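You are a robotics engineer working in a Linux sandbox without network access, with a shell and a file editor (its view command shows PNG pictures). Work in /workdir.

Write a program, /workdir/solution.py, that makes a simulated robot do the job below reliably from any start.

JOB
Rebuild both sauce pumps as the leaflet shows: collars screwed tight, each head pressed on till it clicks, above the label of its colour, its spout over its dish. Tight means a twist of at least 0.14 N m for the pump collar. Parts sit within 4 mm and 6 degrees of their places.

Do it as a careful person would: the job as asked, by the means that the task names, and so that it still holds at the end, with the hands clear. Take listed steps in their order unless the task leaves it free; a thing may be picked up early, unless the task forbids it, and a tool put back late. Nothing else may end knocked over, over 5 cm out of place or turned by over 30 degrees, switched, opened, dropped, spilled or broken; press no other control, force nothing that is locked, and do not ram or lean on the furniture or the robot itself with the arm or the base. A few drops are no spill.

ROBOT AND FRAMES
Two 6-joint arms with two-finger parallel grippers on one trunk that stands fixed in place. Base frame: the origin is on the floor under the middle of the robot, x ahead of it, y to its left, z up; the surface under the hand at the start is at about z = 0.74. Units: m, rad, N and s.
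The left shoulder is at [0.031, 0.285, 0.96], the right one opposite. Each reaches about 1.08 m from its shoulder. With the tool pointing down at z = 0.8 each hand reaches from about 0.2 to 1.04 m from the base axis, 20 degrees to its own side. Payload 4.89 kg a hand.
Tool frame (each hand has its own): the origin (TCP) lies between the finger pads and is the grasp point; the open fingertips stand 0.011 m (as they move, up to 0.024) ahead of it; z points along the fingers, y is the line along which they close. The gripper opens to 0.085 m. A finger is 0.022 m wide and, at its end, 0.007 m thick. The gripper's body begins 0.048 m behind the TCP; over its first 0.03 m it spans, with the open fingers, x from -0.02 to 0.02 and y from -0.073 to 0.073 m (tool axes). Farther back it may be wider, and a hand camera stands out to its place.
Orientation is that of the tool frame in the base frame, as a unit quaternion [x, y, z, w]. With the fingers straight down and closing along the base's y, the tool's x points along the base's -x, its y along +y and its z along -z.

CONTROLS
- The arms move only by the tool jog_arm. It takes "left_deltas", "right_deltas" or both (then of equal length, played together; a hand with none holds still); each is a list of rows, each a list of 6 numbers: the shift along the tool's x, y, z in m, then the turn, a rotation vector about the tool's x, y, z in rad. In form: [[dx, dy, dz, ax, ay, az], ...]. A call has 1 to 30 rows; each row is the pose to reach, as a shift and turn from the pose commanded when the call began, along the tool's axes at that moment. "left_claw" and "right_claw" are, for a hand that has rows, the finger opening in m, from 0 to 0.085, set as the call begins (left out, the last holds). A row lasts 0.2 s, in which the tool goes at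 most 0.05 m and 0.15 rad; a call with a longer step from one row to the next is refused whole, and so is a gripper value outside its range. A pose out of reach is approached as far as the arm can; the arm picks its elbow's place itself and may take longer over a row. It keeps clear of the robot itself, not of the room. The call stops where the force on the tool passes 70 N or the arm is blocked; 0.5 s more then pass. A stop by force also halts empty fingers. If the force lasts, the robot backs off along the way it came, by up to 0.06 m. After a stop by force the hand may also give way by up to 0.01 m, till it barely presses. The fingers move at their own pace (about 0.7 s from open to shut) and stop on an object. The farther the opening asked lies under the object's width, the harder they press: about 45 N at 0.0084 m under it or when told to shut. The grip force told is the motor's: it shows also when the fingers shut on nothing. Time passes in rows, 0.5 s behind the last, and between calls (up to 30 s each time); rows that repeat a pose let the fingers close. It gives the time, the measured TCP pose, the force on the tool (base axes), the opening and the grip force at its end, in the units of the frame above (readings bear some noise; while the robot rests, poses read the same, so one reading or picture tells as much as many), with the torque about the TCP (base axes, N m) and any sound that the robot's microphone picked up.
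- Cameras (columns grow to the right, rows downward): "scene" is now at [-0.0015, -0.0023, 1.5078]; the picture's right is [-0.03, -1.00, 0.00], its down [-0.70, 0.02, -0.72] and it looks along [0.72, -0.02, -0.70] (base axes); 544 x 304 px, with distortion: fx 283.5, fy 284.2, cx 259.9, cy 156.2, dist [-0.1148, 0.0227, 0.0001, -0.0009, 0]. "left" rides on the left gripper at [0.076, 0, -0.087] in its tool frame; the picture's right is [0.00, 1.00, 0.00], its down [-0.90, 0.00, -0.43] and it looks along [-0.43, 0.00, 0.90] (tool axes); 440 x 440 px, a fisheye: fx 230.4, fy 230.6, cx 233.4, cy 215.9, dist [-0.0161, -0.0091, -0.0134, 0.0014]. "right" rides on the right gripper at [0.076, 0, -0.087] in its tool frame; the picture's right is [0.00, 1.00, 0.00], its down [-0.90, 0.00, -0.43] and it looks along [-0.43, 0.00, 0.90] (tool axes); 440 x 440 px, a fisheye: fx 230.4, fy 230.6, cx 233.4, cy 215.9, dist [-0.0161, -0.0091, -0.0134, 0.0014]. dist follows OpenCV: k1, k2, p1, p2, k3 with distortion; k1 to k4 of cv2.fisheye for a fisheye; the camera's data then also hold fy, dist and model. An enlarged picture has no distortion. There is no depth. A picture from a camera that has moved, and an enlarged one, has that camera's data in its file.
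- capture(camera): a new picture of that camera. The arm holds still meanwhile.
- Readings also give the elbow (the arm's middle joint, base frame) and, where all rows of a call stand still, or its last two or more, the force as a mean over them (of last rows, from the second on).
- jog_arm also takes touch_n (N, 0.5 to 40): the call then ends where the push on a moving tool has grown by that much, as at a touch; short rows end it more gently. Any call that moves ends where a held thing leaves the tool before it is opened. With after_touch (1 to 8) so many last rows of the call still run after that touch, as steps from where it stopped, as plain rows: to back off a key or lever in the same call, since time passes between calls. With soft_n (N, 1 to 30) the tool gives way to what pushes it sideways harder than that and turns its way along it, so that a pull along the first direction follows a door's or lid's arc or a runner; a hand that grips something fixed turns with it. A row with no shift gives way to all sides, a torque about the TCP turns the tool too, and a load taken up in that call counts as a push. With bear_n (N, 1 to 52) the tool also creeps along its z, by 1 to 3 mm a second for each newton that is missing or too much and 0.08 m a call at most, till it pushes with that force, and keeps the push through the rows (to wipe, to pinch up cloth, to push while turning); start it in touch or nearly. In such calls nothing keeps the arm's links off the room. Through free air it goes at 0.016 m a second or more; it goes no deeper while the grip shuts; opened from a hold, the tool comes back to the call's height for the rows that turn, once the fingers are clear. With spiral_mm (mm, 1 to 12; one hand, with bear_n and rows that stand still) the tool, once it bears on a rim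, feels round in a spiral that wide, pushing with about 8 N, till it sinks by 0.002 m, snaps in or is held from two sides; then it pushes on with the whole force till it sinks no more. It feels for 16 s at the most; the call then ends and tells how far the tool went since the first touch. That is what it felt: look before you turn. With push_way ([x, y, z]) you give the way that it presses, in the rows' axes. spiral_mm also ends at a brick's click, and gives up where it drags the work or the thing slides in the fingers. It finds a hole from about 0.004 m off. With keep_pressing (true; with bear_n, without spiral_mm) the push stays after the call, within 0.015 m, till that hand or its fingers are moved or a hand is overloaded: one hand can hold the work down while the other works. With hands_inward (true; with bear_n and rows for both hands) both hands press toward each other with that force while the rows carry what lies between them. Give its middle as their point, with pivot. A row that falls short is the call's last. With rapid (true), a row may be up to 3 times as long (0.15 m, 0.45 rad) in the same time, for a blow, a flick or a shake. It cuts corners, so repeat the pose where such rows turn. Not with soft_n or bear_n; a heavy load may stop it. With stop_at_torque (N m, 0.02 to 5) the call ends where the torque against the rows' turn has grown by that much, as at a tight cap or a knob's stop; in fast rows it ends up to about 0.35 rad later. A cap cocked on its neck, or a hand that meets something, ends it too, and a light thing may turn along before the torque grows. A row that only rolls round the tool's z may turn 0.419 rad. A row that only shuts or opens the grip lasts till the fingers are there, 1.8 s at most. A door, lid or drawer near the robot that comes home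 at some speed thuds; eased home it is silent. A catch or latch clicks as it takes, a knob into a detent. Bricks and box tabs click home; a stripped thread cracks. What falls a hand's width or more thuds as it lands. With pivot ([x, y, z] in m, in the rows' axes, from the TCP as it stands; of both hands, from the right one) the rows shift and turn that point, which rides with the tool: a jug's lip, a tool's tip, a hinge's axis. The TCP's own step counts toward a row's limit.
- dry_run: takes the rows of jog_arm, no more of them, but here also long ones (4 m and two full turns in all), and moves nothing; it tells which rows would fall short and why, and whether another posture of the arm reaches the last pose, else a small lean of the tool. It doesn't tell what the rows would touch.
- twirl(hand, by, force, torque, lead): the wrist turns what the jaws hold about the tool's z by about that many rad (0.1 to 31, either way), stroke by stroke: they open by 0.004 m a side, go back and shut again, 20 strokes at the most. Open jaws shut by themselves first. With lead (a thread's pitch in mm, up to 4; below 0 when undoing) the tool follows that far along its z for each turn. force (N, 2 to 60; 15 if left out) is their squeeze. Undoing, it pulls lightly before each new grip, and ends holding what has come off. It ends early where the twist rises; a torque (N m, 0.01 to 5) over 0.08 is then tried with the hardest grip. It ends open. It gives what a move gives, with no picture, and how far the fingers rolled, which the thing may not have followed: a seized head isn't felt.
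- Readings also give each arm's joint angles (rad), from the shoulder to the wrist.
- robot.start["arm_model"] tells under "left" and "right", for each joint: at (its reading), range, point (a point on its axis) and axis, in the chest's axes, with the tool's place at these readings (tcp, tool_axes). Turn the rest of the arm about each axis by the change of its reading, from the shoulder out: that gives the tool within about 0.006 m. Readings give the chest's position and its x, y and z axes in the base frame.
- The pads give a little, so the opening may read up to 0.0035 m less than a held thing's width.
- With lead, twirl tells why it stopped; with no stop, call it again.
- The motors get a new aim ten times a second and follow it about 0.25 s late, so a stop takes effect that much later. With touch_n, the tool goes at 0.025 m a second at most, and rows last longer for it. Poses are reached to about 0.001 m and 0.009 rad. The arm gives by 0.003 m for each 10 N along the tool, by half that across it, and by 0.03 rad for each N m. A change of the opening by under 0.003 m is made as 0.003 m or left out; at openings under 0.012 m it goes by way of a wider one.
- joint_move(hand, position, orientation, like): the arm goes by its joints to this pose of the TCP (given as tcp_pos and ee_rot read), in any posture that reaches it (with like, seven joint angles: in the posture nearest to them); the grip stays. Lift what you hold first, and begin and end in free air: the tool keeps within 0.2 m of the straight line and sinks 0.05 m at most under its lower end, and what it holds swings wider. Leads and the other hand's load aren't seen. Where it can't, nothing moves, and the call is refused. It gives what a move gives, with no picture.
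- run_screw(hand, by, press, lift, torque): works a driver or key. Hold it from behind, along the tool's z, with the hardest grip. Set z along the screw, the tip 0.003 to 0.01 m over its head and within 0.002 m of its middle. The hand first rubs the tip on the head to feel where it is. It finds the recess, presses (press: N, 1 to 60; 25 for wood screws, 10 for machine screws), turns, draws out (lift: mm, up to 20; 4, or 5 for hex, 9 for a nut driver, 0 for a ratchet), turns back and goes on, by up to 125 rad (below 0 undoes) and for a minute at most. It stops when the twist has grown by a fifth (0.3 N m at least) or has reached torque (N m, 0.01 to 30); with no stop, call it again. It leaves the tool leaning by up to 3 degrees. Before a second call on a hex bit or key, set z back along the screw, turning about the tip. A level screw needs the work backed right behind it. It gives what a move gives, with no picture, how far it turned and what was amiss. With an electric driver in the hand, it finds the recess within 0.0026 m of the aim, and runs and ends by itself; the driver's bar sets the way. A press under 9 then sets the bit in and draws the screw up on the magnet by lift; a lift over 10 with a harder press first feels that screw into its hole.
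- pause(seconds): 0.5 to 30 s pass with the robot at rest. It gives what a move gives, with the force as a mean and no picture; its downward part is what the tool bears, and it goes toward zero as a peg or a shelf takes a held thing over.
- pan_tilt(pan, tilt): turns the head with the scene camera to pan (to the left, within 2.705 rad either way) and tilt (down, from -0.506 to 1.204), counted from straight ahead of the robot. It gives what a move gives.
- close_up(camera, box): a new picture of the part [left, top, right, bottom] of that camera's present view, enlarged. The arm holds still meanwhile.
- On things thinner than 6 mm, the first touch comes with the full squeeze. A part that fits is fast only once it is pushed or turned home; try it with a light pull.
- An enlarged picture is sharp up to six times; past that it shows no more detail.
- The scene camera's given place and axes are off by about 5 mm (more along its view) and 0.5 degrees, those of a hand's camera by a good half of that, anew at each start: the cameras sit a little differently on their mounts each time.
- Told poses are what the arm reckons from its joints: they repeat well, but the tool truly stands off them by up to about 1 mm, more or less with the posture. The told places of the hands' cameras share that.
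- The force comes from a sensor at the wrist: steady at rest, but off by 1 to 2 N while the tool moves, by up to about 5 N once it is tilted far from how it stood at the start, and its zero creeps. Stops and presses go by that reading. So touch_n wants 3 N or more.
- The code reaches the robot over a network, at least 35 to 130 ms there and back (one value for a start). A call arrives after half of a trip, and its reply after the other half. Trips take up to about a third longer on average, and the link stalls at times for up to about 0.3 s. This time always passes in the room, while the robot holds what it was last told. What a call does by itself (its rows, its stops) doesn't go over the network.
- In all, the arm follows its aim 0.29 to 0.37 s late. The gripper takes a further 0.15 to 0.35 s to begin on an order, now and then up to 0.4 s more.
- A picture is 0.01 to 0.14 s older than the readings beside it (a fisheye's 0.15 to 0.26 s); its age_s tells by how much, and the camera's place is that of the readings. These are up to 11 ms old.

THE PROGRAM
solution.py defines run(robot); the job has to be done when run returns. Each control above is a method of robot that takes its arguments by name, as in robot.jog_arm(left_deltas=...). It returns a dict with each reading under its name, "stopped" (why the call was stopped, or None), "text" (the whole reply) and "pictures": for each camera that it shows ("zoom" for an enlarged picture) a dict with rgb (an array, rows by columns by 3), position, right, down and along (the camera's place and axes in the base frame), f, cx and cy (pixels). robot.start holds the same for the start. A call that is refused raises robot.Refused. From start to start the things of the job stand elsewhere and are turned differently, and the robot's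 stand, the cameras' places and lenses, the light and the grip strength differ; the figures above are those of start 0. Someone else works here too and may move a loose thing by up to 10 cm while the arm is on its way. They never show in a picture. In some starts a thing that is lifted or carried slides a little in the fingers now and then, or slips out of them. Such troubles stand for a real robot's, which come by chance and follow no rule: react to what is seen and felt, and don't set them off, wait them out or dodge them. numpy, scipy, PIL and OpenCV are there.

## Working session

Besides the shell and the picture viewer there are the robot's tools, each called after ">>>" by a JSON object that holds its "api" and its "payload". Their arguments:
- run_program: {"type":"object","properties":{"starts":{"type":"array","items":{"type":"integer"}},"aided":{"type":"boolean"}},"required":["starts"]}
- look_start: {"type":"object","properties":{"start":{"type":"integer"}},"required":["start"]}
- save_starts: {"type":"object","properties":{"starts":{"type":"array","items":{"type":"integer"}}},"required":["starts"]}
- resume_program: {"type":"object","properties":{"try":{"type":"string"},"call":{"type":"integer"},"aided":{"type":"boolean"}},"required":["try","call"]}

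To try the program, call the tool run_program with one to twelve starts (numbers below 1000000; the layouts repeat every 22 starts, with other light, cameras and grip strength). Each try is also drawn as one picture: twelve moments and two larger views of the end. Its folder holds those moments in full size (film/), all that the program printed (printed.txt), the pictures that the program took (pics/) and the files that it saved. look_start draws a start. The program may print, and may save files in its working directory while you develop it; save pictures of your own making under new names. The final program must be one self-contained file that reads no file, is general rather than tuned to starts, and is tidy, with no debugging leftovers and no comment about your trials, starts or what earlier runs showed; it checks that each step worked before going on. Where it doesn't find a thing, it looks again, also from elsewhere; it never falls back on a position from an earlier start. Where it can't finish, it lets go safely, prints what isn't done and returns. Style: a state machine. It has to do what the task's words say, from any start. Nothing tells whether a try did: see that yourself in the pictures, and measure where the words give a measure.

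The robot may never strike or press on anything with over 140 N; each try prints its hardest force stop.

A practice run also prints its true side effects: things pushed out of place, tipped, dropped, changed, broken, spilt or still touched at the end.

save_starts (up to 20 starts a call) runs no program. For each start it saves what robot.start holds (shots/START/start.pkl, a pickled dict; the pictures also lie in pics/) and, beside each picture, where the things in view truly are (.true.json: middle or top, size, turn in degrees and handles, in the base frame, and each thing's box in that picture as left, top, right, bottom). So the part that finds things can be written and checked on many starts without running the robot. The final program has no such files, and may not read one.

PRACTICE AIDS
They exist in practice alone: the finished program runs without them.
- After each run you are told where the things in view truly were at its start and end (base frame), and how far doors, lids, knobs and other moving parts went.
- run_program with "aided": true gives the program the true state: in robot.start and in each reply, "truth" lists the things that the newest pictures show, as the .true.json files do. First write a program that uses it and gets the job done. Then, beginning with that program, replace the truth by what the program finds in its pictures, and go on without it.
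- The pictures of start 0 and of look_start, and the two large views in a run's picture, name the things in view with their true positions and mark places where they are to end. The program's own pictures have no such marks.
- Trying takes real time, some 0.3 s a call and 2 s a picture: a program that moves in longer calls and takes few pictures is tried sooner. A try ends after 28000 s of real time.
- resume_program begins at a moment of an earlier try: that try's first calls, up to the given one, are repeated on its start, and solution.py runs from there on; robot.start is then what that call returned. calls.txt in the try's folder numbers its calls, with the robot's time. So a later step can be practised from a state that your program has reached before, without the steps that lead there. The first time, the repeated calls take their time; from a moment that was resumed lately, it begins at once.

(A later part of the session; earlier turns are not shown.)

>>> {"api": "run_program", "payload": {"starts": [123,124,125,126,127,128,129,130]}}

```text
start 123: the program ran to its end; ended at 998 s after 438 calls; force stops 0; side effects: none; picture: runs/044_start123/film.png
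truly, at the start (base frame, m): twin pump stand middle [0.907, 0.087, 0.792], turned 95.0 degrees; pump lid middle [0.969, 0.368, 0.753], turned -165.0 degrees; pump barrel middle [0.743, 0.566, 0.801], turned 148.0 degrees; valve ball middle [0.629, 0.191, 0.748], turned -18.0 degrees; pump spring middle [0.759, 0.466, 0.773], turned 108.0 degrees; pump piston middle [0.662, 0.294, 0.784], turned 144.0 degrees; drip dish middle [0.803, -0.111, 0.748], turned 172.0 degrees; pump lid middle [0.749, -0.465, 0.753], turned -112.0 degrees; pump barrel middle [0.743, 0.006, 0.801], turned -149.0 degrees; valve ball middle [0.675, -0.216, 0.748], turned -2.0 degrees; pump spring middle [0.747, -0.216, 0.751], turned -8.0 degrees; pump piston middle [0.887, -0.128, 0.784], turned 151.0 degrees; drip dish middle [0.683, -0.158, 0.748], turned 93.0 degrees; pump collar middle [0.729, 0.203, 0.748], turned -173.0 degrees; cream pump head middle [0.881, 0.254, 0.763], turned -87.0 degrees; pump collar middle [0.671, 0.062, 0.748], turned 47.0 degrees
truly, at the end (base frame, m): twin pump stand middle [0.81, 0.118, 0.792], turned 95.0 degrees; pump lid middle [0.769, 0.17, 0.851], turned 94.0 degrees; pump barrel middle [0.778, 0.06, 0.822], turned 94.0 degrees; valve ball middle [0.779, 0.06, 0.775], turned 11.0 degrees; pump spring middle [0.779, 0.06, 0.81], turned 82.0 degrees; pump piston middle [0.779, 0.059, 0.879], turned 128.0 degrees; drip dish middle [0.881, 0.068, 0.76], turned -152.0 degrees; pump lid middle [0.778, 0.059, 0.851], turned -86.0 degrees; pump barrel middle [0.769, 0.171, 0.822], turned 93.0 degrees; valve ball middle [0.768, 0.171, 0.775], turned 99.0 degrees; pump spring middle [0.77, 0.17, 0.81], turned -55.0 degrees; pump piston middle [0.769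, 0.171, 0.879], turned -172.0 degrees; drip dish middle [0.871, 0.179, 0.76], turned 68.0 degrees; pump collar middle [0.778, 0.06, 0.879], turned 161.0 degrees; cream pump head middle [0.821, 0.062, 0.933], turned 95.0 degrees; pump collar middle [0.769, 0.171, 0.879], turned -132.0 degrees
Setback: the collar is not where it was.
Both pumps are rebuilt.

start 124: the program ran to its end; ended at 1051 s after 474 calls; force stops 0; side effects: none; picture: runs/044_start124/film.png
truly, at the start (base frame, m): twin pump stand middle [0.9, -0.143, 0.792], turned 20.0 degrees; pump lid middle [0.826, 0.086, 0.753], turned -90.0 degrees; pump barrel middle [0.755, 0.299, 0.801], turned -164.0 degrees; valve ball middle [0.682, 0.066, 0.748], turned -39.0 degrees; pump spring middle [0.639, 0.121, 0.765], turned -11.0 degrees; pump piston middle [0.604, 0.214, 0.784], turned -179.0 degrees; drip dish middle [0.65, -0.075, 0.748], turned -138.0 degrees; pump lid middle [0.838, -0.366, 0.753], turned -76.0 degrees; pump barrel middle [1.04, -0.476, 0.801], turned -93.0 degrees; pump spring middle [0.717, -0.271, 0.765], turned -114.0 degrees; pump piston middle [1.031, -0.414, 0.785], turned -117.0 degrees; drip dish middle [0.694, -0.198, 0.748], turned -170.0 degrees; pump collar middle [0.687, 0.307, 0.748], turned 37.0 degrees; cream pump head middle [0.953, 0.308, 0.763], turned 125.0 degrees; pump collar middle [0.64, -0.37, 0.748], turned 45.0 degrees; red pump head middle [0.629, -0.581, 0.763], turned 7.0 degrees
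truly, at the end (base frame, m): twin pump stand middle [0.828, -0.163, 0.792], turned 19.0 degrees; pump lid middle [0.869, -0.111, 0.851], turned -162.0 degrees; pump barrel middle [0.764, -0.148, 0.822], turned 108.0 degrees; valve ball middle [0.764, -0.148, 0.775], turned -38.0 degrees; pump spring middle [0.765, -0.149, 0.81], turned -75.0 degrees; pump piston middle [0.764, -0.148, 0.879], turned -175.0 degrees; drip dish middle [0.903, -0.207, 0.76], turned -58.0 degrees; pump lid middle [0.763, -0.148, 0.851], turned -162.0 degrees; pump barrel middle [0.869, -0.111, 0.822], turned -72.0 degrees; pump spring middle [0.868, -0.112, 0.81], turned -107.0 degrees; pump piston middle [0.868, -0.111, 0.879], turned -99.0 degrees; drip dish middle [0.797, -0.244, 0.76], turned 89.0 degrees; pump collar middle [0.869, -0.111, 0.879], turned -155.0 degrees; cream pump head middle [0.778, -0.188, 0.933], turned 20.0 degrees; pump collar middle [0.764, -0.148, 0.879], turned -162.0 degrees; red pump head middle [0.882, -0.151, 0.933], turned 19.0 degrees
Setback: the right arm was stopped: stopped in row 3 (right hand): the held thing left the tool; the commanded pose is now the measured one.
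Setback: the right arm was stopped: stopped in row 4 (right hand): the held thing left the tool; the commanded pose is now the measured one.
Both pumps are rebuilt.

start 125: the program ran to its end; ended at 1319 s after 612 calls; force stops 0; side effects: none; picture: runs/044_start125/film.png
truly, at the start (base frame, m): twin pump stand middle [0.867, 0.005, 0.792], turned -9.0 degrees; pump lid middle [0.895, 0.529, 0.753], turned -40.0 degrees; pump barrel middle [0.964, 0.196, 0.801], turned -58.0 degrees; pump spring middle [0.972, 0.25, 0.765], turned 159.0 degrees; pump piston middle [0.845, 0.162, 0.784], turned 16.0 degrees; drip dish middle [0.638, 0.125, 0.748], turned 45.0 degrees; pump lid middle [0.802, -0.211, 0.753], turned -96.0 degrees; pump barrel middle [0.804, -0.35, 0.809], turned -56.0 degrees; valve ball middle [0.622, -0.262, 0.748], turned 24.0 degrees; pump spring middle [0.648, -0.399, 0.751], turned 89.0 degrees; pump piston middle [1.06, -0.231, 0.784], turned -81.0 degrees; drip dish middle [0.684, -0.235, 0.748], turned 17.0 degrees; pump collar middle [0.751, 0.476, 0.748], turned 92.0 degrees; cream pump head middle [0.777, 0.303, 0.771], turned 34.0 degrees; pump collar middle [0.627, 0.021, 0.748], turned -112.0 degrees; red pump head middle [0.674, -0.119, 0.763], turned 175.0 degrees
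truly, at the end (base frame, m): twin pump stand middle [0.801, -0.105, 0.792], turned -18.0 degrees; pump lid middle [0.866, -0.088, 0.851], turned -19.0 degrees; pump barrel middle [0.866, -0.089, 0.822], turned -111.0 degrees; pump spring middle [0.866, -0.089, 0.81], turned 41.0 degrees; pump piston middle [0.759, -0.052, 0.879], turned -33.0 degrees; drip dish middle [0.833, -0.186, 0.76], turned -64.0 degrees; pump lid middle [0.759, -0.053, 0.851], turned 161.0 degrees; pump barrel middle [0.759, -0.052, 0.822], turned -20.0 degrees; valve ball middle [0.866, -0.089, 0.775], turned 39.0 degrees; pump spring middle [0.759, -0.052, 0.81], turned 154.0 degrees; pump piston middle [0.866, -0.09, 0.879], turned -71.0 degrees; drip dish middle [0.726, -0.15, 0.76], turned -91.0 degrees; pump collar middle [0.759, -0.052, 0.879], turned -125.0 degrees; cream pump head middle [0.745, -0.092, 0.933], turned -19.0 degrees; pump collar middle [0.866, -0.089, 0.879], turned 51.0 degrees; red pump head middle [0.853, -0.129, 0.933], turned -19.0 degrees
Setback: the stand is not where it was.
Setback: the right arm was stopped: stopped in row 3 (right hand): the held thing left the tool; the commanded pose is now the measured one.
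Setback: the left arm was stopped: stopped in row 7 (left hand): the held thing left the tool; the commanded pose is now the measured one.
Setback: the left arm was stopped: stopped in row 8 (left hand): the held thing left the tool; the commanded pose is now the measured one.
Both pumps are rebuilt.

start 126: the program ran to its end; ended at 930 s after 412 calls; force stops 0; side effects: none; picture: runs/044_start126/film.png
truly, at the start (base frame, m): twin pump stand middle [0.916, -0.083, 0.792], turned 171.0 degrees; pump lid middle [0.902, 0.115, 0.753], turned -92.0 degrees; pump barrel middle [0.676, 0.171, 0.801], turned -35.0 degrees; valve ball middle [0.687, 0.295, 0.748], turned 87.0 degrees; pump spring middle [0.77, 0.233, 0.773], turned 8.0 degrees; pump piston middle [0.827, 0.258, 0.792], turned 157.0 degrees; drip dish middle [0.732, -0.1, 0.748], turned 71.0 degrees; pump lid middle [0.934, -0.305, 0.753], turned 41.0 degrees; pump barrel middle [0.721, -0.426, 0.801], turned 145.0 degrees; valve ball middle [0.805, -0.232, 0.748], turned -87.0 degrees; pump spring middle [0.852, -0.592, 0.765], turned 177.0 degrees; pump piston middle [0.743, -0.584, 0.784], turned -35.0 degrees; drip dish middle [0.783, 0.1, 0.748], turned 35.0 degrees; pump collar middle [1.087, 0.212, 0.748], turned 104.0 degrees; cream pump head middle [0.722, 0.364, 0.763], turned -93.0 degrees; pump collar middle [0.688, -0.294, 0.748], turned -149.0 degrees
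truly, at the end (base frame, m): twin pump stand middle [0.785, -0.071, 0.792], turned 171.0 degrees; pump lid middle [0.724, -0.099, 0.851], turned 170.0 degrees; pump barrel middle [0.836, -0.116, 0.822], turned -10.0 degrees; pump spring middle [0.836, -0.116, 0.81], turned 26.0 degrees; pump piston middle [0.725, -0.099, 0.879], turned 135.0 degrees; drip dish middle [0.741, 0.003, 0.76], turned 153.0 degrees; pump lid middle [0.835, -0.116, 0.851], turned -10.0 degrees; pump barrel middle [0.725, -0.098, 0.822], turned 170.0 degrees; pump spring middle [0.725, -0.098, 0.81], turned -87.0 degrees; pump piston middle [0.836, -0.117, 0.879], turned -28.0 degrees; drip dish middle [0.851, -0.014, 0.76], turned -138.0 degrees; pump collar middle [0.725, -0.098, 0.879], turned -130.0 degrees; cream pump head middle [0.842, -0.076, 0.934], turned 172.0 degrees; pump collar middle [0.836, -0.116, 0.879], turned 141.0 degrees; red pump head middle [0.732, -0.057, 0.932], turned 171.0 degrees
Setback: the dish is not where it was.
Both pumps are rebuilt.

start 127: the program ran to its end; ended at 898 s after 383 calls; force stops 0; side effects: none; picture: runs/044_start127/film.png
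truly, at the start (base frame, m): twin pump stand middle [0.852, -0.044, 0.792], turned -93.0 degrees; pump lid middle [0.998, 0.359, 0.753], turned 162.0 degrees; pump barrel middle [0.817, 0.19, 0.801], turned -62.0 degrees; valve ball middle [0.798, 0.4, 0.748], turned -135.0 degrees; pump spring middle [0.829, 0.246, 0.773], turned -65.0 degrees; pump piston middle [0.901, 0.173, 0.784], turned 163.0 degrees; drip dish middle [0.677, -0.021, 0.748], turned -128.0 degrees; pump lid middle [0.832, -0.259, 0.753], turned -90.0 degrees; pump barrel middle [0.961, -0.34, 0.801], turned -113.0 degrees; valve ball middle [0.654, -0.434, 0.748], turned -39.0 degrees; pump spring middle [0.819, -0.347, 0.773], turned -23.0 degrees; pump piston middle [0.68, -0.13, 0.785], turned -30.0 degrees; drip dish middle [0.664, 0.089, 0.748], turned -164.0 degrees; pump collar middle [0.691, 0.209, 0.748], turned -149.0 degrees; cream pump head middle [0.703, 0.35, 0.765], turned 23.0 degrees; pump collar middle [0.943, -0.257, 0.748], turned 135.0 degrees
truly, at the end (base frame, m): twin pump stand middle [0.805, 0.029, 0.792], turned -94.0 degrees; pump lid middle [0.845, 0.082, 0.851], turned 85.0 degrees; pump barrel middle [0.846, 0.083, 0.822], turned -93.0 degrees; pump spring middle [0.846, 0.084, 0.81], turned -59.0 degrees; pump piston middle [0.838, -0.031, 0.879], turned -138.0 degrees; drip dish middle [0.735, -0.023, 0.76], turned 3.0 degrees; pump lid middle [0.837, -0.03, 0.851], turned -95.0 degrees; pump barrel middle [0.838, -0.031, 0.822], turned -95.0 degrees; valve ball middle [0.838, -0.031, 0.775], turned -20.0 degrees; pump spring middle [0.837, -0.031, 0.81], turned 73.0 degrees; pump piston middle [0.845, 0.083, 0.879], turned -47.0 degrees; drip dish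 middle [0.743, 0.09, 0.76], turned -18.0 degrees; pump collar middle [0.846, 0.083, 0.879], turned -17.0 degrees; cream pump head middle [0.804, 0.087, 0.934], turned -95.0 degrees; pump collar middle [0.838, -0.031, 0.879], turned -81.0 degrees; red pump head middle [0.796, -0.028, 0.933], turned -94.0 degrees
Setback: the cream head sits askew in the fingers.
Both pumps are rebuilt.

start 128: the program ran to its end; ended at 1267 s after 579 calls; force stops 0; side effects: none; picture: runs/044_start128/film.png
truly, at the start (base frame, m): twin pump stand middle [0.891, 0.036, 0.792], turned -173.0 degrees; pump lid middle [0.816, 0.265, 0.753], turned -10.0 degrees; pump barrel middle [0.801, 0.51, 0.801], turned 4.0 degrees; valve ball middle [0.634, 0.402, 0.748], turned -141.0 degrees; pump spring middle [0.752, 0.406, 0.773], turned -2.0 degrees; pump piston middle [0.96, 0.466, 0.784], turned -40.0 degrees; drip dish middle [0.679, 0.098, 0.748], turned -71.0 degrees; pump lid middle [0.89, -0.163, 0.753], turned -91.0 degrees; pump barrel middle [0.685, -0.12, 0.801], turned 48.0 degrees; valve ball middle [0.838, -0.435, 0.748], turned -106.0 degrees; pump spring middle [0.648, -0.337, 0.765], turned 29.0 degrees; pump piston middle [1.065, -0.354, 0.785], turned -152.0 degrees; drip dish middle [0.611, -0.007, 0.748], turned 15.0 degrees; pump collar middle [0.647, 0.235, 0.748], turned 120.0 degrees; cream pump head middle [0.728, 0.521, 0.763], turned -179.0 degrees; pump collar middle [0.699, -0.203, 0.748], turned 71.0 degrees
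truly, at the end (base frame, m): twin pump stand middle [0.761, 0.036, 0.792], turned -173.0 degrees; pump lid middle [0.821, 0.007, 0.851], turned 6.0 degrees; pump barrel middle [0.822, 0.006, 0.822], turned 97.0 degrees; valve ball middle [0.712, -0.007, 0.775], turned 155.0 degrees; pump spring middle [0.822, 0.006, 0.81], turned -78.0 degrees; pump piston middle [0.712, -0.006, 0.879], turned 145.0 degrees; drip dish middle [0.698, 0.094, 0.76], turned 26.0 degrees; pump lid middle [0.71, -0.007, 0.851], turned -174.0 degrees; pump barrel middle [0.711, -0.006, 0.822], turned 96.0 degrees; pump spring middle [0.711, -0.006, 0.81], turned 51.0 degrees; pump piston middle [0.822, 0.006, 0.879], turned -129.0 degrees; drip dish middle [0.809, 0.109, 0.76], turned -98.0 degrees; pump collar middle [0.711, -0.006, 0.879], turned -24.0 degrees; cream pump head middle [0.817, 0.048, 0.933], turned -173.0 degrees; pump collar middle [0.822, 0.006, 0.879], turned -88.0 degrees; red pump head middle [0.706, 0.036, 0.932], turned -173.0 degrees
Setback: the dish is not where it was.
Setback: the left arm was stopped: stopped in row 12 (left hand): the held thing left the tool; the commanded pose is now the measured one.
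Setback: the left arm was stopped: stopped in row 7 (left hand): the held thing left the tool; the commanded pose is now the measured one.
Setback: the right arm was stopped: stopped in row 3 (right hand): the held thing left the tool; the commanded pose is now the measured one.
Both pumps are rebuilt.

start 129: the program ran to its end; ended at 849 s after 367 calls; force stops 0; side effects: none; picture: runs/044_start129/film.png
truly, at the start (base frame, m): twin pump stand middle [0.886, -0.023, 0.792], turned -155.0 degrees; pump lid middle [0.915, 0.212, 0.753], turned -95.0 degrees; pump barrel middle [0.821, 0.481, 0.801], turned -1.0 degrees; valve ball middle [0.663, 0.346, 0.748], turned 9.0 degrees; pump spring middle [0.69, 0.184, 0.765], turned -95.0 degrees; pump piston middle [0.617, 0.252, 0.784], turned 51.0 degrees; drip dish middle [0.674, -0.043, 0.748], turned -28.0 degrees; pump lid middle [0.816, -0.239, 0.753], turned -93.0 degrees; pump barrel middle [0.658, -0.463, 0.801], turned -30.0 degrees; valve ball middle [0.976, -0.375, 0.748], turned -162.0 degrees; pump spring middle [0.879, -0.434, 0.765], turned -72.0 degrees; pump piston middle [0.966, -0.459, 0.785], turned -145.0 degrees; drip dish middle [0.661, -0.374, 0.748], turned 105.0 degrees; pump collar middle [0.757, 0.183, 0.748], turned -44.0 degrees; cream pump head middle [0.963, 0.323, 0.763], turned 77.0 degrees; pump collar middle [0.67, 0.097, 0.748], turned -103.0 degrees
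truly, at the end (base frame, m): twin pump stand middle [0.77, -0.028, 0.792], turned -154.0 degrees; pump lid middle [0.736, -0.085, 0.851], turned -155.0 degrees; pump barrel middle [0.837, -0.036, 0.822], turned -67.0 degrees; valve ball middle [0.737, -0.084, 0.775], turned -66.0 degrees; pump spring middle [0.836, -0.036, 0.81], turned -62.0 degrees; pump piston middle [0.735, -0.084, 0.879], turned 20.0 degrees; drip dish middle [0.793, 0.056, 0.76], turned 87.0 degrees; pump lid middle [0.837, -0.036, 0.851], turned -155.0 degrees; pump barrel middle [0.736, -0.084, 0.822], turned -155.0 degrees; valve ball middle [0.837, -0.037, 0.775], turned 148.0 degrees; pump spring middle [0.736, -0.084, 0.81], turned -99.0 degrees; pump piston middle [0.837, -0.036, 0.879], turned -128.0 degrees; drip dish middle [0.692, 0.007, 0.76], turned -170.0 degrees; pump collar middle [0.736, -0.084, 0.879], turned 101.0 degrees; cream pump head middle [0.819, 0.002, 0.933], turned -154.0 degrees; pump collar middle [0.837, -0.036, 0.879], turned 24.0 degrees
Both pumps are rebuilt.

start 130: the program ran to its end; ended at 1091 s after 497 calls; force stops 0; side effects: none; picture: runs/044_start130/film.png
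truly, at the start (base frame, m): twin pump stand middle [0.841, -0.062, 0.792], turned 85.0 degrees; pump lid middle [0.826, 0.168, 0.753], turned 103.0 degrees; pump barrel middle [0.65, 0.246, 0.801], turned 114.0 degrees; valve ball middle [0.792, 0.295, 0.756], turned -157.0 degrees; pump spring middle [0.679, 0.034, 0.765], turned -84.0 degrees; pump piston middle [0.799, 0.401, 0.784], turned -75.0 degrees; drip dish middle [0.661, -0.059, 0.748], turned 164.0 degrees; pump lid middle [0.829, -0.283, 0.753], turned -98.0 degrees; pump barrel middle [0.697, -0.277, 0.801], turned -122.0 degrees; valve ball middle [0.848, -0.541, 0.748], turned 122.0 degrees; pump spring middle [0.671, -0.168, 0.765], turned -158.0 degrees; pump piston middle [0.95, -0.301, 0.785], turned 158.0 degrees; drip dish middle [0.601, -0.239, 0.748], turned 123.0 degrees; pump collar middle [0.67, 0.379, 0.748], turned 146.0 degrees; cream pump head middle [0.952, 0.195, 0.763], turned 14.0 degrees; pump collar middle [0.626, -0.348, 0.748], turned 65.0 degrees
truly, at the end (base frame, m): twin pump stand middle [0.801, -0.123, 0.792], turned 84.0 degrees; pump lid middle [0.77, -0.064, 0.851], turned -97.0 degrees; pump barrel middle [0.77, -0.063, 0.822], turned 84.0 degrees; pump spring middle [0.758, -0.174, 0.81], turned -75.0 degrees; pump piston middle [0.77, -0.063, 0.879], turned -111.0 degrees; drip dish middle [0.872, -0.074, 0.76], turned 159.0 degrees; pump lid middle [0.759, -0.175, 0.851], turned -97.0 degrees; pump barrel middle [0.759, -0.174, 0.822], turned 172.0 degrees; valve ball middle [0.771, -0.063, 0.775], turned -84.0 degrees; pump spring middle [0.769, -0.062, 0.81], turned 106.0 degrees; pump piston middle [0.759, -0.174, 0.879], turned 163.0 degrees; drip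 dish middle [0.862, -0.185, 0.76], turned 117.0 degrees; pump collar middle [0.77, -0.063, 0.879], turned -54.0 degrees; cream pump head middle [0.801, -0.178, 0.932], turned 84.0 degrees; pump collar middle [0.759, -0.174, 0.879], turned -33.0 degrees; red pump head middle [0.811, -0.068, 0.933], turned 84.0 degrees
Setback: the right arm was stopped: stopped in row 19 (right hand): the held thing left the tool; the commanded pose is now the measured one.
Both pumps are rebuilt.
```

```bash
cd /workdir && cat dev/endcheck.py; head -c 600 dev/end030.txt; echo; cat dev/bores.py; ls runs/044_start123 runs/044_start123/film
```

```text
"""endcheck.py FILE: lines 'start | S x y yaw | L x y z yaw ...' (mm, deg) -> worst offsets from the seats"""
import sys,math,numpy as np
SEAT={'D':(-66.5,760,0),'L':(36,851,180),'B':(36,822,90),'V':(36,775,0),'Z':(36,810,0),'P':(36,879,0),'C':(36,879,0),'R':(-6,933,360),'A':(-6,933,360)}
for line in open(sys.argv[1]):
    name,*items=line.split('|'); _,sx,sy,sa=items[0].split(); sx,sy,sa=float(sx),float(sy),float(sa); c,s=math.cos(math.radians(sa)),math.sin(math.radians(sa))
    worst=(0,'');turn=(0,'');sides={}
    for it in items[1:]:
        k,x,y,z,*a=it.split(); dx,dy=float(x)-sx,float(y)-sy; u,v=c*dx+s*dy,-s*dx+c*dy
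        side={'R':1,'A':-1}.get(k,1 if u>0 else -1); sides.setdefault(k,[]).append(side)
        worst=max(worst,(math.dist((u,v,float(z)),(56*side,*SEAT[k][:2])),k))
        if SEAT[k][2]: p=SEAT[k][2]; turn=max(turn,(abs((float(a[0])-sa+p/2)%p-p/2),k))
    print(name,'worst offset %.1f mm (%s), worst turn %.0f deg (%s)'%(*worst,*turn),'doubled!' if any(len(set(v))<len(v) for v in sides.values()) else '','listed',''.join(k*len(v) for k,v in sides.items()))
87|S 848 170 -99|L 893 219 851 -100|B 893 220 822 -11|Z 874 110 810|P 894 219 879|D 774 126 760|L 875 109 851 80|B 875 110 822 -101|V 876 109 775|P 875 110 879|D 791 234 760|C 875 110 879|A 852 226 933 -99|C 893 220 879|R 834 116 933 -98
109|S 842 171 -99|L 887 220 851 -100|B 887 221 822 -13|Z 887 220 810|P 887 220 879|D 786 236 760|L 869 109 851 80|B 868 110 822 -101|V 868 111 775|P 868 111 879|D 768 126 760|C 868 110 879|A 846 227 932 -99|C 887 221 879|R 827 118 933 -100
131|S 847 169 -99|L 892 218 851 -101|B 893 218 822 -102|Z 892 218 810|P 875 107 879|D 791 235 760|L 874 108 851 79|B 874 1
"""bores.py GLOB...: the program's own views straight down the barrels, and its last view of the red head"""
import glob,cv2,json,sys,numpy as np
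rows=[]
for d in sorted([d for g in sys.argv[1:] for d in glob.glob('/workdir/runs/'+g)],key=lambda d:int(d.split('start')[1])):
    ims=[]; red=np.zeros((130,130,3),np.uint8)
    for j in sorted(glob.glob(d+'/pics/*zoom.json')):
        c=json.load(open(j)); im=cv2.imread(j[:-4]+'png')
        ray=np.array(c['along'])+np.array(c['right'])*(220-c['cx'])/c['f']+np.array(c['down'])*(220-c['cy'])/c['f']
        if abs(c['position'][2]-1.013)<.03 and c['f']>900 and np.hypot(*ray[:2])<.06*-ray[2]:
            ims.append(cv2.resize(im[70:370,70:370],(130,130),interpolation=cv2.INTER_AREA))
        b,g,r=im.astype(int).transpose(2,0,1)
        if ((r>2*g)&(r>120))[40:400,40:400].mean()>.03: red=cv2.resize(im,(130,130),interpolation=cv2.INTER_AREA)
    n=len(ims); ims=(ims+[np.zeros((130,130,3),np.uint8)]*4)[:4]; r=np.hstack(ims+[red]); cv2.putText(r,'%s (%d)'%(d.split('start')[1],n),(2,14),0,.5,(0,255,255),2); rows.append(r)
rows+=[rows[0]*0]*(-len(rows)%2)
cv2.imwrite('/workdir/pics/m.png',np.vstack([np.hstack(rows[i:i+2]) for i in range(0,len(rows),2)]))
runs/044_start123:
calls.txt
film
film.png
pics
printed.txt
solution.py

runs/044_start123/film:
00_0s.png
01_31s.png
02_68s.png
03_94s.png
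04_124s.png
05_182s.png
06_269s.png
07_340s.png
08_431s.png
09_541s.png
10_897s.png
11_998s.png
```

View /workdir/runs/044_start123/film.png

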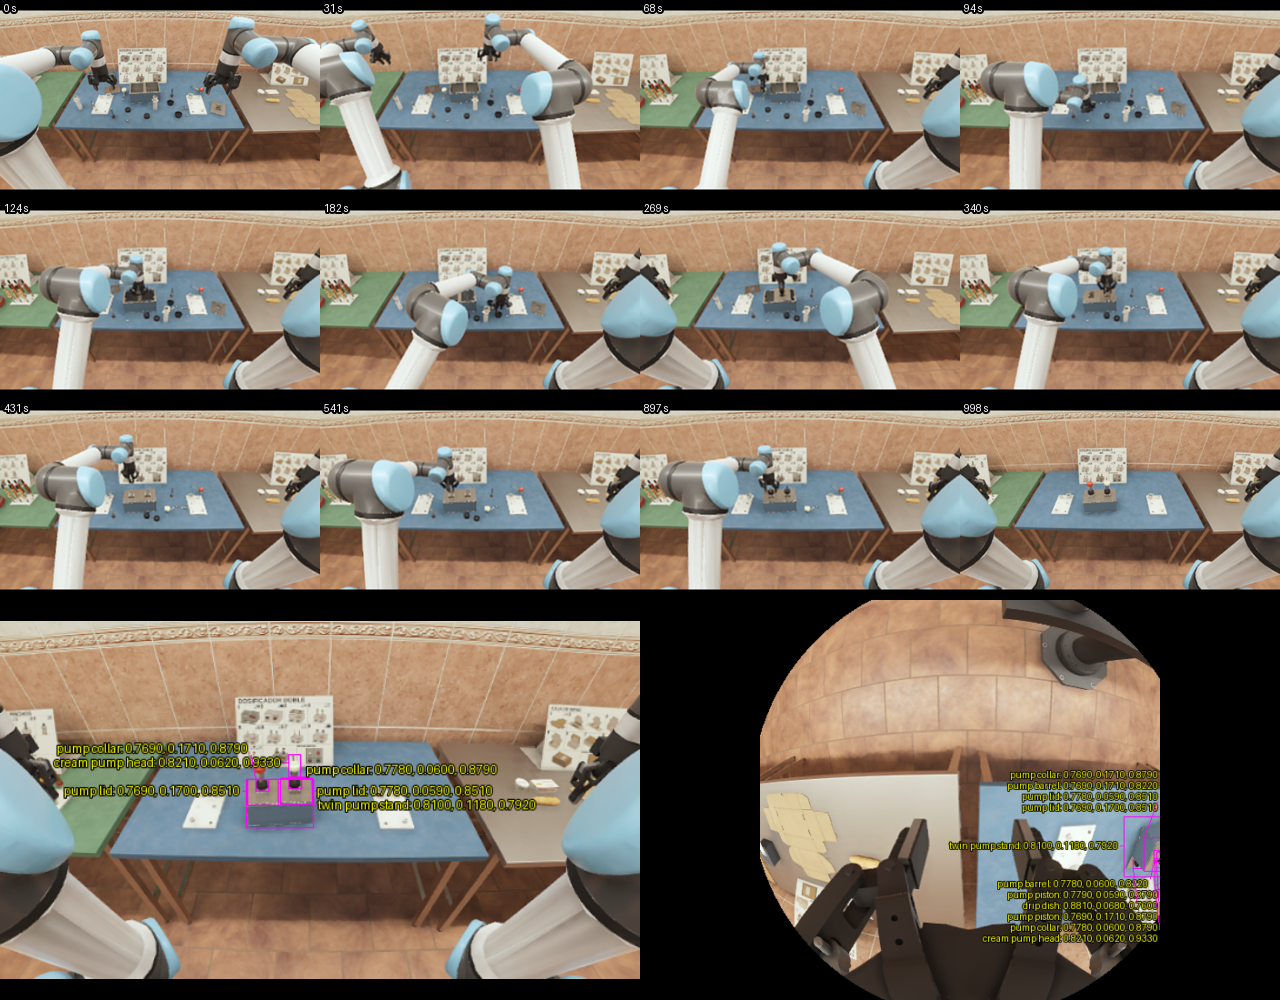

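```bash
cd /workdir && cat > dev/end044.txt <<'E'
123|S 810 118 95|L 769 170 851 94|B 778 60 822 94|V 779 60 775|Z 779 60 810|P 779 59 879|D 881 68 760|L 778 59 851 -86|B 769 171 822 93|V 768 171 775|Z 770 170 810|P 769 171 879|D 871 179 760|C 778 60 879|A 821 62 933 95|C 769 171 879
124|S 828 -163 19|L 869 -111 851 -162|B 764 -148 822 108|V 764 -148 775|Z 765 -149 810|P 764 -148 879|D 903 -207 760|L 763 -148 851 -162|B 869 -111 822 -72|Z 868 -112 810|P 868 -111 879|D 797 -244 760|C 869 -111 879|A 778 -188 933 20|C 764 -148 879|R 882 -151 933 19
125|S 801 -105 -18|L 866 -88 851 -19|B 866 -89 822 -111|Z 866 -89 810|P 759 -52 879|D 833 -186 760|L 759 -53 851 161|B 759 -52 822 -20|V 866 -89 775|Z 759 -52 810|P 866 -90 879|D 726 -150 760|C 759 -52 879|A 745 -92 933 -19|C 866 -89 879|R 853 -129 933 -19
126|S 785 -71 171|L 724 -99 851 170|B 836 -116 822 -10|Z 836 -116 810|P 725 -99 879|D 741 3 760|L 835 -116 851 -10|B 725 -98 822 170|Z 725 -98 810|P 836 -117 879|D 851 -14 760|C 725 -98 879|A 842 -76 934 172|C 836 -116 879|R 732 -57 932 171
127|S 805 29 -94|L 845 82 851 85|B 846 83 822 -93|Z 846 84 810|P 838 -31 879|D 735 -23 760|L 837 -30 851 -95|B 838 -31 822 -95|V 838 -31 775|Z 837 -31 810|P 845 83 879|D 743 90 760|C 846 83 879|A 804 87 934 -95|C 838 -31 879|R 796 -28 933 -94
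128|S 761 36 -173|L 821 7 851 6|B 822 6 822 97|V 712 -7 775|Z 822 6 810|P 712 -6 879|D 698 94 760|L 710 -7 851 -174|B 711 -6 822 96|Z 711 -6 810|P 822 6 879|D 809 109 760|C 711 -6 879|A 817 48 933 -173|C 822 6 879|R 706 36 932 -173
129|S 770 -28 -154|L 736 -85 851 -155|B 837 -36 822 -67|V 737 -84 775|Z 836 -36 810|P 735 -84 879|D 793 56 760|L 837 -36 851 -155|B 736 -84 822 -155|V 837 -37 775|Z 736 -84 810|P 837 -36 879|D 692 7 760|C 736 -84 879|A 819 2 933 -154|C 837 -36 879
130|S 801 -123 84|L 770 -64 851 -97|B 770 -63 822 84|Z 758 -174 810|P 770 -63 879|D 872 -74 760|L 759 -175 851 -97|B 759 -174 822 172|V 771 -63 775|Z 769 -62 810|P 759 -174 879|D 862 -185 760|C 770 -63 879|A 801 -178 932 84|C 759 -174 879|R 811 -68 933 84
E
python3 dev/endcheck.py dev/end044.txt; python3 dev/bores.py '044_*'; head -5 runs/044_start123/calls.txt | cut -c1-250; tail -22 runs/044_start123/calls.txt | cut -c1-200; grep -c snap runs/044_start*/calls.txt; ls runs/044_start123/pics | tail -12
```

```text
123 worst offset 1.4 mm (C), worst turn 2 deg (B)  listed LLBBVVZZPPDDCCA
124 worst offset 2.5 mm (Z), worst turn 1 deg (L)  listed LLBBVZZPPDDCCAR
125 worst offset 2.0 mm (P), worst turn 3 deg (B)  listed LLBBZZPPDDVCCAR
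126 worst offset 2.5 mm (A), worst turn 1 deg (L)  listed LLBBZZPPDDCCAR
127 worst offset 2.3 mm (A), worst turn 1 deg (L)  listed LLBBZZPPDDVCCAR
128 worst offset 2.3 mm (P), worst turn 1 deg (L)  listed LLBBVZZPPDDCCAR
129 worst offset 1.8 mm (D), worst turn 3 deg (B)  listed LLBBVVZZPPDDCCA
130 worst offset 2.6 mm (Z), worst turn 2 deg (B)  listed LLBBZZPPDDVCCAR
1 1.7 s jog_arm
2 1.8 s close_up
3 1.8 s close_up
4 1.9 s close_up
5 1.9 s close_up
417 955.1 s jog_arm
418 956.4 s jog_arm
419 969.6 s jog_arm
420 970.5 s jog_arm
421 970.6 s close_up
422 970.6 s close_up
423 972.1 s jog_arm
424 972.2 s close_up
425 973.7 s jog_arm
426 973.7 s close_up
427 976.7 s jog_arm
428 978.6 s jog_arm
429 980.8 s jog_arm
430 981.9 s jog_arm
431 983.9 s jog_arm
432 985.6 s jog_arm
433 987.2 s jog_arm
434 988.5 s jog_arm
435 988.6 s close_up
436 993.2 s jog_arm
437 993.3 s close_up
438 998.3 s jog_arm
runs/044_start123/calls.txt:0
runs/044_start124/calls.txt:0
runs/044_start125/calls.txt:0
runs/044_start126/calls.txt:0
runs/044_start127/calls.txt:0
runs/044_start128/calls.txt:0
runs/044_start129/calls.txt:0
runs/044_start130/calls.txt:0
468_zoom.json
468_zoom.png
469_zoom.json
469_zoom.png
471_zoom.json
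471_zoom.png
473_zoom.json
473_zoom.png
482_zoom.json
482_zoom.png
484_zoom.json
484_zoom.png
```

View /workdir/pics/m.png

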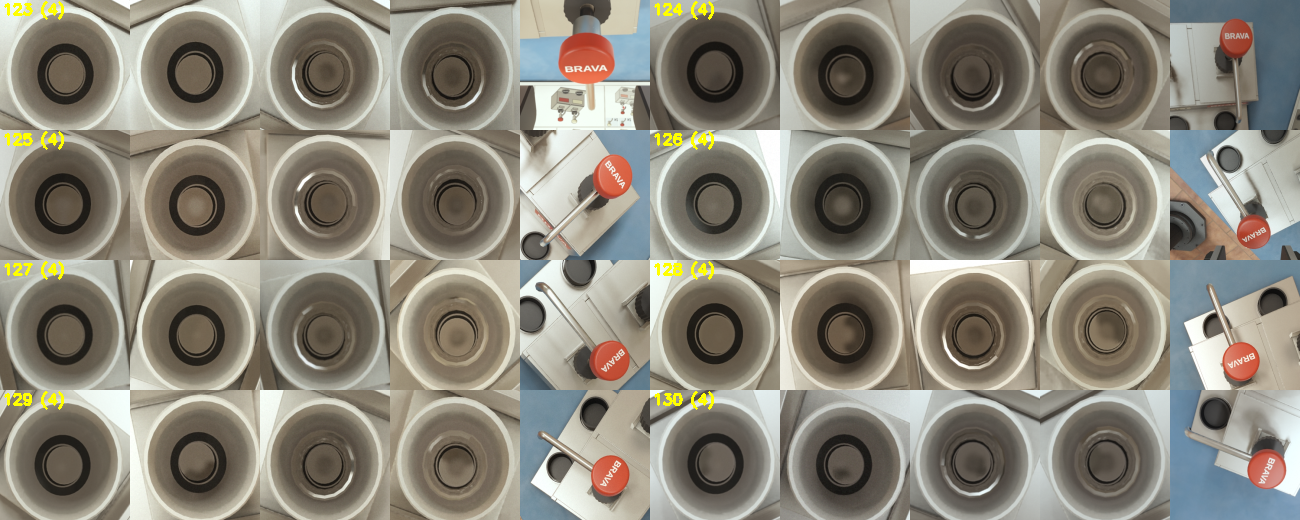

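```bash
cd /workdir && sed -n 1,146p src/d_vision.py; sed -n 1,75p src/h_rig.py; cat dev/lib.py | head -30; cat runs/044_start123/pics/484_zoom.json
```

```text
# ---------------------------------------------------------------------------------------------
# Fitting a shape's edges to pictures
# ---------------------------------------------------------------------------------------------

class View:
    """An enlarged picture with its camera pose and the solids that stand in its way."""

    def __init__(self, picture, camera, blockers=NOTHING):
        self.image = np.log(np.asarray(picture["rgb"], np.float32) + 12)
        self.focal = picture["f"]
        self.centre = np.array([picture["cx"], picture["cy"]]) - 0.5
        self.camera, self.eye, self.blockers = camera, camera[:3, 3], blockers

    def project(self, points):
        seen = local(self.camera, points)
        return (self.centre + self.focal * seen[..., :2] / np.maximum(seen[..., 2:], 1e-3)).astype(np.float32)

    def covers(self, points, border=4):
        pixels = self.project(points)
        return ((pixels > border) & (pixels < np.array(self.image.shape[1::-1]) - 1 - border)).all(axis=-1)

    def sample(self, image, points):
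        """Values of an image at a two-dimensional array of points."""
        return cv2.remap(image, self.project(points), None, cv2.INTER_LINEAR, borderMode=cv2.BORDER_REPLICATE)

    def outline(self, shape, at, around):
        """The shape's edge samples that this view shows: their points, tangents and normals."""
        centre, tangent, wire = place(at, shape.edges[:, :3]), shape.edges[:, 3:6] @ at[:3, :3].T, shape.edges[:, 6:]
        side = np.cross(tangent, self.eye - centre)
        apart = length(side)[:, None] + 1e-9
        sine = np.clip(wire / apart, -1, 1)
        normal = (side * np.sqrt(1 - sine ** 2) + np.cross(side, tangent) * sine) / apart
        point = centre + wire * normal
        rows = np.flatnonzero(self.covers(point) & (apart[:, 0] > 0.2 * length(self.eye - centre)))
        if len(rows):
            solids = shape.solids.moved(at).grown(-0.4 * MM) + (self.blockers + around).grown(1.2 * MM)
            rows = rows[~solids.hide(self.eye, point[rows])]
        return point[rows], tangent[rows], normal[rows]


PROFILE = np.linspace(-1, 1, 41)


class Evidence:
    """The picture edges found across each visible edge sample of a shape at a guessed pose."""

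    def __init__(self, shape, at, views, around, reach):
        parts = [self._measure(view, *view.outline(shape, at, around), reach) for view in views]
        parts = [part for part in parts if part is not None]
        self.count = sum(len(part[0]) for part in parts)
        if self.count:
            self.points, self.normals, self.pixel, self.offsets, self.strengths = map(np.concatenate, zip(*parts))

    @staticmethod
    def _measure(view, points, tangents, normals, reach):
        if len(points) < 6:
            return None
        pixel = local(view.camera, points)[:, 2] / view.focal
        step = np.maximum(reach, 5 * pixel) * (PROFILE[1] - PROFILE[0])
        spread = max(1.0, 0.8 * float(np.median(step / pixel)))
        image = cv2.GaussianBlur(view.image, (0, 0), 0.7 * spread)
        across = points[:, None] + normals[:, None] * (step[:, None] * PROFILE / (PROFILE[1] - PROFILE[0]))[..., None]
        along = tangents * (1.5 * spread * pixel)[:, None]
        before, middle, after = (view.sample(image, across + k * along[:, None]) for k in (-1, 0, 1))
        slope = length(np.gradient(before + middle + after, axis=1)) / 3 * (spread * pixel / step)[:, None]
        skew = length(after - before) / 3
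        left, top, right = slope[:, :-2], slope[:, 1:-1], slope[:, 2:]
        power = np.maximum(top ** 2 - 2 * skew[:, 1:-1] ** 2, 0)
        peak = (top > left) & (top >= right)
        strength = np.where(peak, power / (power + 0.025 ** 2), 0) * (0.6 + 0.4 * top / (top + 0.1))
        shift = np.clip(0.5 * (right - left) / np.maximum(2 * top - left - right, 1e-9), -0.5, 0.5)
        offset = (np.arange(top.shape[1]) - top.shape[1] // 2 + shift) * step[:, None]
        best = np.argsort(-strength, axis=1)[:, :5]
        return points, normals, pixel, np.take_along_axis(offset, best, 1), np.take_along_axis(strength, best, 1)

    def levers(self, pivot):
        """How far each sample moves across its edge for a shift and turn in the pivot's axes."""
        normals = self.normals @ pivot[:3, :3]
        return np.hstack([normals, np.cross(local(pivot, self.points), normals)])

    def support(self, moves, width):
        """For each sample and picture edge, how well they meet after the samples' moves."""
        return self.strengths * np.exp(-0.5 * ((moves[..., None] - self.offsets) / width[:, None]) ** 2)


class Fit:
    """The pose near a guess at which a shape's edges match the pictures best.

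    The play gives the expected error of the guess: three shifts and three turns in the axes of
    the pivot. The match is the share of the visible edges that the pictures confirm, in the
    direction where it is least. The score is that share over all edges, and lower where little
    of the shape is in view.
    """

    def __init__(self, shape, guess, views, play, pivot=None, around=NOTHING, reach=6 * MM):
        pivot = guess if pivot is None else pivot
        play, change = np.asarray(play, float), np.zeros(6)
        random = np.random.default_rng(0)
        self.pose, self.match, self.score, self.count = guess, 0.0, 0.0, 0
        for span in (reach, reach / 2, 1.5 * MM, 1.5 * MM):
            seen = Evidence(shape, self.pose, views, around, span)
            if seen.count < 12:
                return
            moved = pivot @ pose(change[:3] * play[:3])
            levers = seen.levers(moved) * play
            step = np.zeros(6)
            if span > 2 * MM:
                step = self._explore(seen, levers, change, span, random)
            for width in span * np.array([0.2, 0.2, 0.14, 0.14, 0.1, 0.1]):
                step = self._settle(seen, levers, change, step, np.maximum(width, 0.9 * seen.pixel))
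            change = change + step
            self.pose = rigid(pivot @ pose(change[:3] * play[:3], change[3:] * play[3:]) @ inverse(pivot) @ guess)
        self.count = seen.count
        width = np.maximum(0.35 * MM, 0.7 * seen.pixel)
        hits, *misses = seen.support(levers @ step + np.array([[0], [-4], [-3], [3], [4]]) * width, width).max(axis=2)
        hits -= 0.6 * np.mean(misses, axis=0)
        across = np.linalg.svd(seen.normals, full_matrices=False)[2][:2]
        facing = (seen.normals @ across.T @ circle(1 / MM, 0, 16)[:8, :2].T) ** 4
        weakest = ((hits @ facing + 4 * hits.mean()) / (facing.sum(axis=0) + 4)).min()
        self.match = float(weakest) * min(1.0, seen.count / 30)
        self.score = float(hits.mean()) * min(1.0, seen.count / 30) * min(1.0, seen.count / (0.5 * len(shape.edges)))

    @staticmethod
    def _explore(seen, levers, change, span, random):
        """A random search that narrows round its best trials."""
        width = np.maximum(0.18 * span, seen.pixel)
        scale = np.minimum(1.2, 0.45 * span / (np.sqrt((levers ** 2).mean(axis=0)) * 1.4 + 1e-9))
        table = seen.support(PROFILE[:, None] * span, width).max(axis=2)
        best = np.zeros((1, 6))
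        for shrink in (1.0, 0.4, 0.2):
            parents = best[random.integers(len(best), size=500)]
            trials = np.vstack([best, parents + random.normal(size=(500, 6)) * scale * shrink])
            cells = np.rint((trials @ levers.T / span + 1) * (len(PROFILE) // 2))
            cells = np.clip(cells, 0, len(PROFILE) - 1).astype(int)
            merit = table[cells, np.arange(seen.count)].mean(axis=1) - 0.004 * ((trials + change) ** 2).sum(axis=1)
            best = trials[np.argsort(-merit)[:12]]
        return best[0]

    @staticmethod
    def _settle(seen, levers, change, step, width):
        """One round of robust least squares."""
        support = seen.support(levers @ step, width)
        total = support.sum(axis=1)
        aim = (support * seen.offsets).sum(axis=1) / (total + 1e-9)
        weight = total / (total + 0.3) * np.minimum(total, 1) / width ** 2 * min(1.0, 30 / seen.count)
        return np.linalg.solve(levers.T * weight @ levers + np.eye(6), levers.T @ (weight * aim) - change)
# ---------------------------------------------------------------------------------------------
# Moving and looking
# ---------------------------------------------------------------------------------------------

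class Trouble(Exception):
    """A step did not work out."""


class Hand:
    """One arm with its gripper and camera. The load is what it holds, in the tool frame."""

    def __init__(self, robot, name):
        self.robot, self.name, self.side = robot, name, 1 if name == "left" else -1
        self.arm = Arm(robot.start["arm_model"][name], np.array(robot.start["chest position"]))
        self.lens = robot.start["pictures"][name]
        self.read(robot.start)
        self.mount = inverse(self.tool) @ camera_pose(self.lens)
        self.told_mounts = [self.mount]
        self.load = NOTHING

    def read(self, reply):
        self.tool = pose(reply[f"{self.name}_tcp_pos"], Rotation.from_quat(reply[f"{self.name}_ee_rot"]).as_rotvec())
        self.force = np.array(reply[f"{self.name}_contact_force"])
        self.width, self.squeeze = reply[f"{self.name}_grip_width"], reply[f"{self.name}_gripper_force"]

    def fingers(self):
        return fingers(round(max(self.width, 0.0), 3))

    def body(self):
        return gripper(round(max(self.width, 0.0), 3)) + CAMERA_BODY + self.load

    def is_at(self, goal):
        error = inverse(self.tool) @ goal
        return length(error[:3, 3]) < 4 * MM and length(rotation_vector(error)) < 0.03

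    def path(self, corners, step=0.044, turn=0.135):
        """Rows through the corners. Sharp ones and the last are repeated, so that the arm does not cut them."""
        stops, poses = [self.tool, *corners], []
        legs = unit(np.diff([stop[:3, 3] for stop in stops + stops[-1:]], axis=0))
        for start, goal, leg, next_leg in zip(stops, corners, legs, legs[1:]):
            poses += self.arm.line(start, goal, step, turn) + [goal] * bool(leg @ next_leg < 0.85)
        return poses

    def move(self, *corners):
        """Move through free air."""
        for way in (corners, corners[-1:]):
            stopped = jog({self: self.path(way) + [way[-1]]})["stopped"]
            if stopped:
                raise Trouble(f"the {self.name} arm was stopped: {stopped}")
            if self.is_at(corners[-1]):
                return
        raise Trouble(f"the {self.name} arm fell short of its goal")

    def feel(self, *corners, force=6.0):
        """Move slowly, and slower still over the last stretch; True if something is touched on the way."""
        path = [self.tool, *self.path(corners, 0.01, 0.05)]
        path[-2:-1] = self.arm.line(path[-3], path[-1], 2 * MM, 0.05)
        return bool(jog({self: path[1:]}, touch_n=force)["stopped"])

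    def set_opening(self, opening):
        return jog({self: [self.tool]}, **{f"{self.name}_claw": min(opening, WIDE_OPEN)})

    def picture(self, points, margin):
        """An enlarged picture of the points with a margin round them."""
        seen = local(self.tool @ self.mount, points)
        angles = np.arctan2(length(seen[:, :2]), seen[:, 2])[:, None] * unit(seen[:, :2])
        pixels = np.clip(self.lens["f"] * angles + (self.lens["cx"], self.lens["cy"]), 0, 440)
        half = np.ptp(pixels, axis=0).max() / 2 + self.lens["f"] * math.atan(margin / length(seen).mean())
        half = min(max(half, 37), 170)
        middle = np.clip((pixels.min(axis=0) + pixels.max(axis=0)) / 2, half, 440 - half)
        window = [*(middle - half).tolist(), *(middle + half).tolist()]
        picture = self.robot.close_up(camera=self.name, box=window)["pictures"]["zoom"]
        self.told_mounts.append(inverse(self.tool) @ camera_pose(picture))
        self.tool = camera_pose(picture) @ inverse(np.mean(self.told_mounts, axis=0))
        return picture
import glob,sys,time,pickle
sys.path.insert(0,'/workdir/dev'); sys.path.insert(0,'/workdir')
from v import *
for _f in sorted(glob.glob('/workdir/src/*.py')): exec(compile(open(_f).read().replace('self.edges = np.concatenate(edges)','self.edges = np.concatenate(edges); self.groups = np.repeat(np.arange(len(edges)),[len(e) for e in edges])'),_f,'exec'))
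np.set_printoptions(precision=2,suppress=True,linewidth=170)
def told(z):
    R=np.column_stack([z['right'],z['down'],z['along']]); U,_,Vt=np.linalg.svd(R); T=np.eye(4); T[:3,:3]=U@Vt; T[:3,3]=z['position']; return T
def draw(view,items,scale=1,around=None):
    im=np.clip(np.exp(view.image)-12,0,255).astype(np.uint8)
    im=cv2.resize(im,None,fx=scale,fy=scale,interpolation=cv2.INTER_CUBIC)
    for shape,at,col in items:
        p,t,n=view.outline(shape,at,around or NOTHING)
        for u in view.project(p): cv2.circle(im,tuple(int(round(x*16)) for x in (u+0.5)*scale-0.5),int(16*0.9),col,-1,cv2.LINE_AA,4)
    return im
_CAL=pickle.load(open('/workdir/dev/calibf.pkl','rb'))
def E_of(i,h): p=_CAL[i,h]; return pose(p[:3]*MM,p[3:6]*1e-3)
def mount_of(V,h):
    M=np.array([inverse(z['tool'])@told(z) for z in V if z['hand']==h]); T=np.eye(4); T[:3,3]=M[:,:3,3].mean(0); T[:3,:3]=Rotation.from_matrix(M[:,:3,:3]).mean().as_matrix(); return T
def cview(i,z): return View(z,told(z)@E_of(i,z['hand']))
def ortho(view,at,xr,yr,res,grid=5,gain=1):
    xs=np.arange(xr[0],xr[1],res); ys=np.arange(yr[1],yr[0],-res); X,Y=np.meshgrid(xs,ys)
    P=place(at,np.stack([X,Y,0*X],-1)*MM)
    im=np.clip((np.exp(view.sample(view.image,P))-12)*gain,0,255).astype(np.uint8); ov=im.copy()
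    for k in range(int(np.ceil(xr[0]/grid)),int(xr[1]/grid)+1): c=int(round((k*grid-xr[0])/res)); cv2.line(ov,(c,0),(c,len(ys)),(255,255,0),1)
    for k in range(int(np.ceil(yr[0]/grid)),int(yr[1]/grid)+1): c=int(round((yr[1]-k*grid)/res)); cv2.line(ov,(0,c),(len(xs),c),(255,255,0),1)
    im=cv2.addWeighted(im,0.8,ov,0.2,0)
    for k in range(int(np.ceil(xr[0]/grid)),int(xr[1]/grid)+1):
        if k%2==0: cv2.putText(im,str(k*grid),(int((k*grid-xr[0])/res)-8,10),0,0.35,(255,0,0),1)
    for k in range(int(np.ceil(yr[0]/grid)),int(yr[1]/grid)+1):
        if k%2==0: cv2.putText(im,str(k*grid),(0,int((yr[1]-k*grid)/res)+3),0,0.35,(255,0,0),1)
{"position": [0.8022, 0.0941, 1.2012], "right": [0.8675, -0.4821, -0.1221], "down": [-0.4678, -0.8744, 0.129], "along": [-0.169, -0.0547, -0.9841], "f": 729.5, "cx": 232.8, "cy": 545.7, "age_s": 0.152}
```

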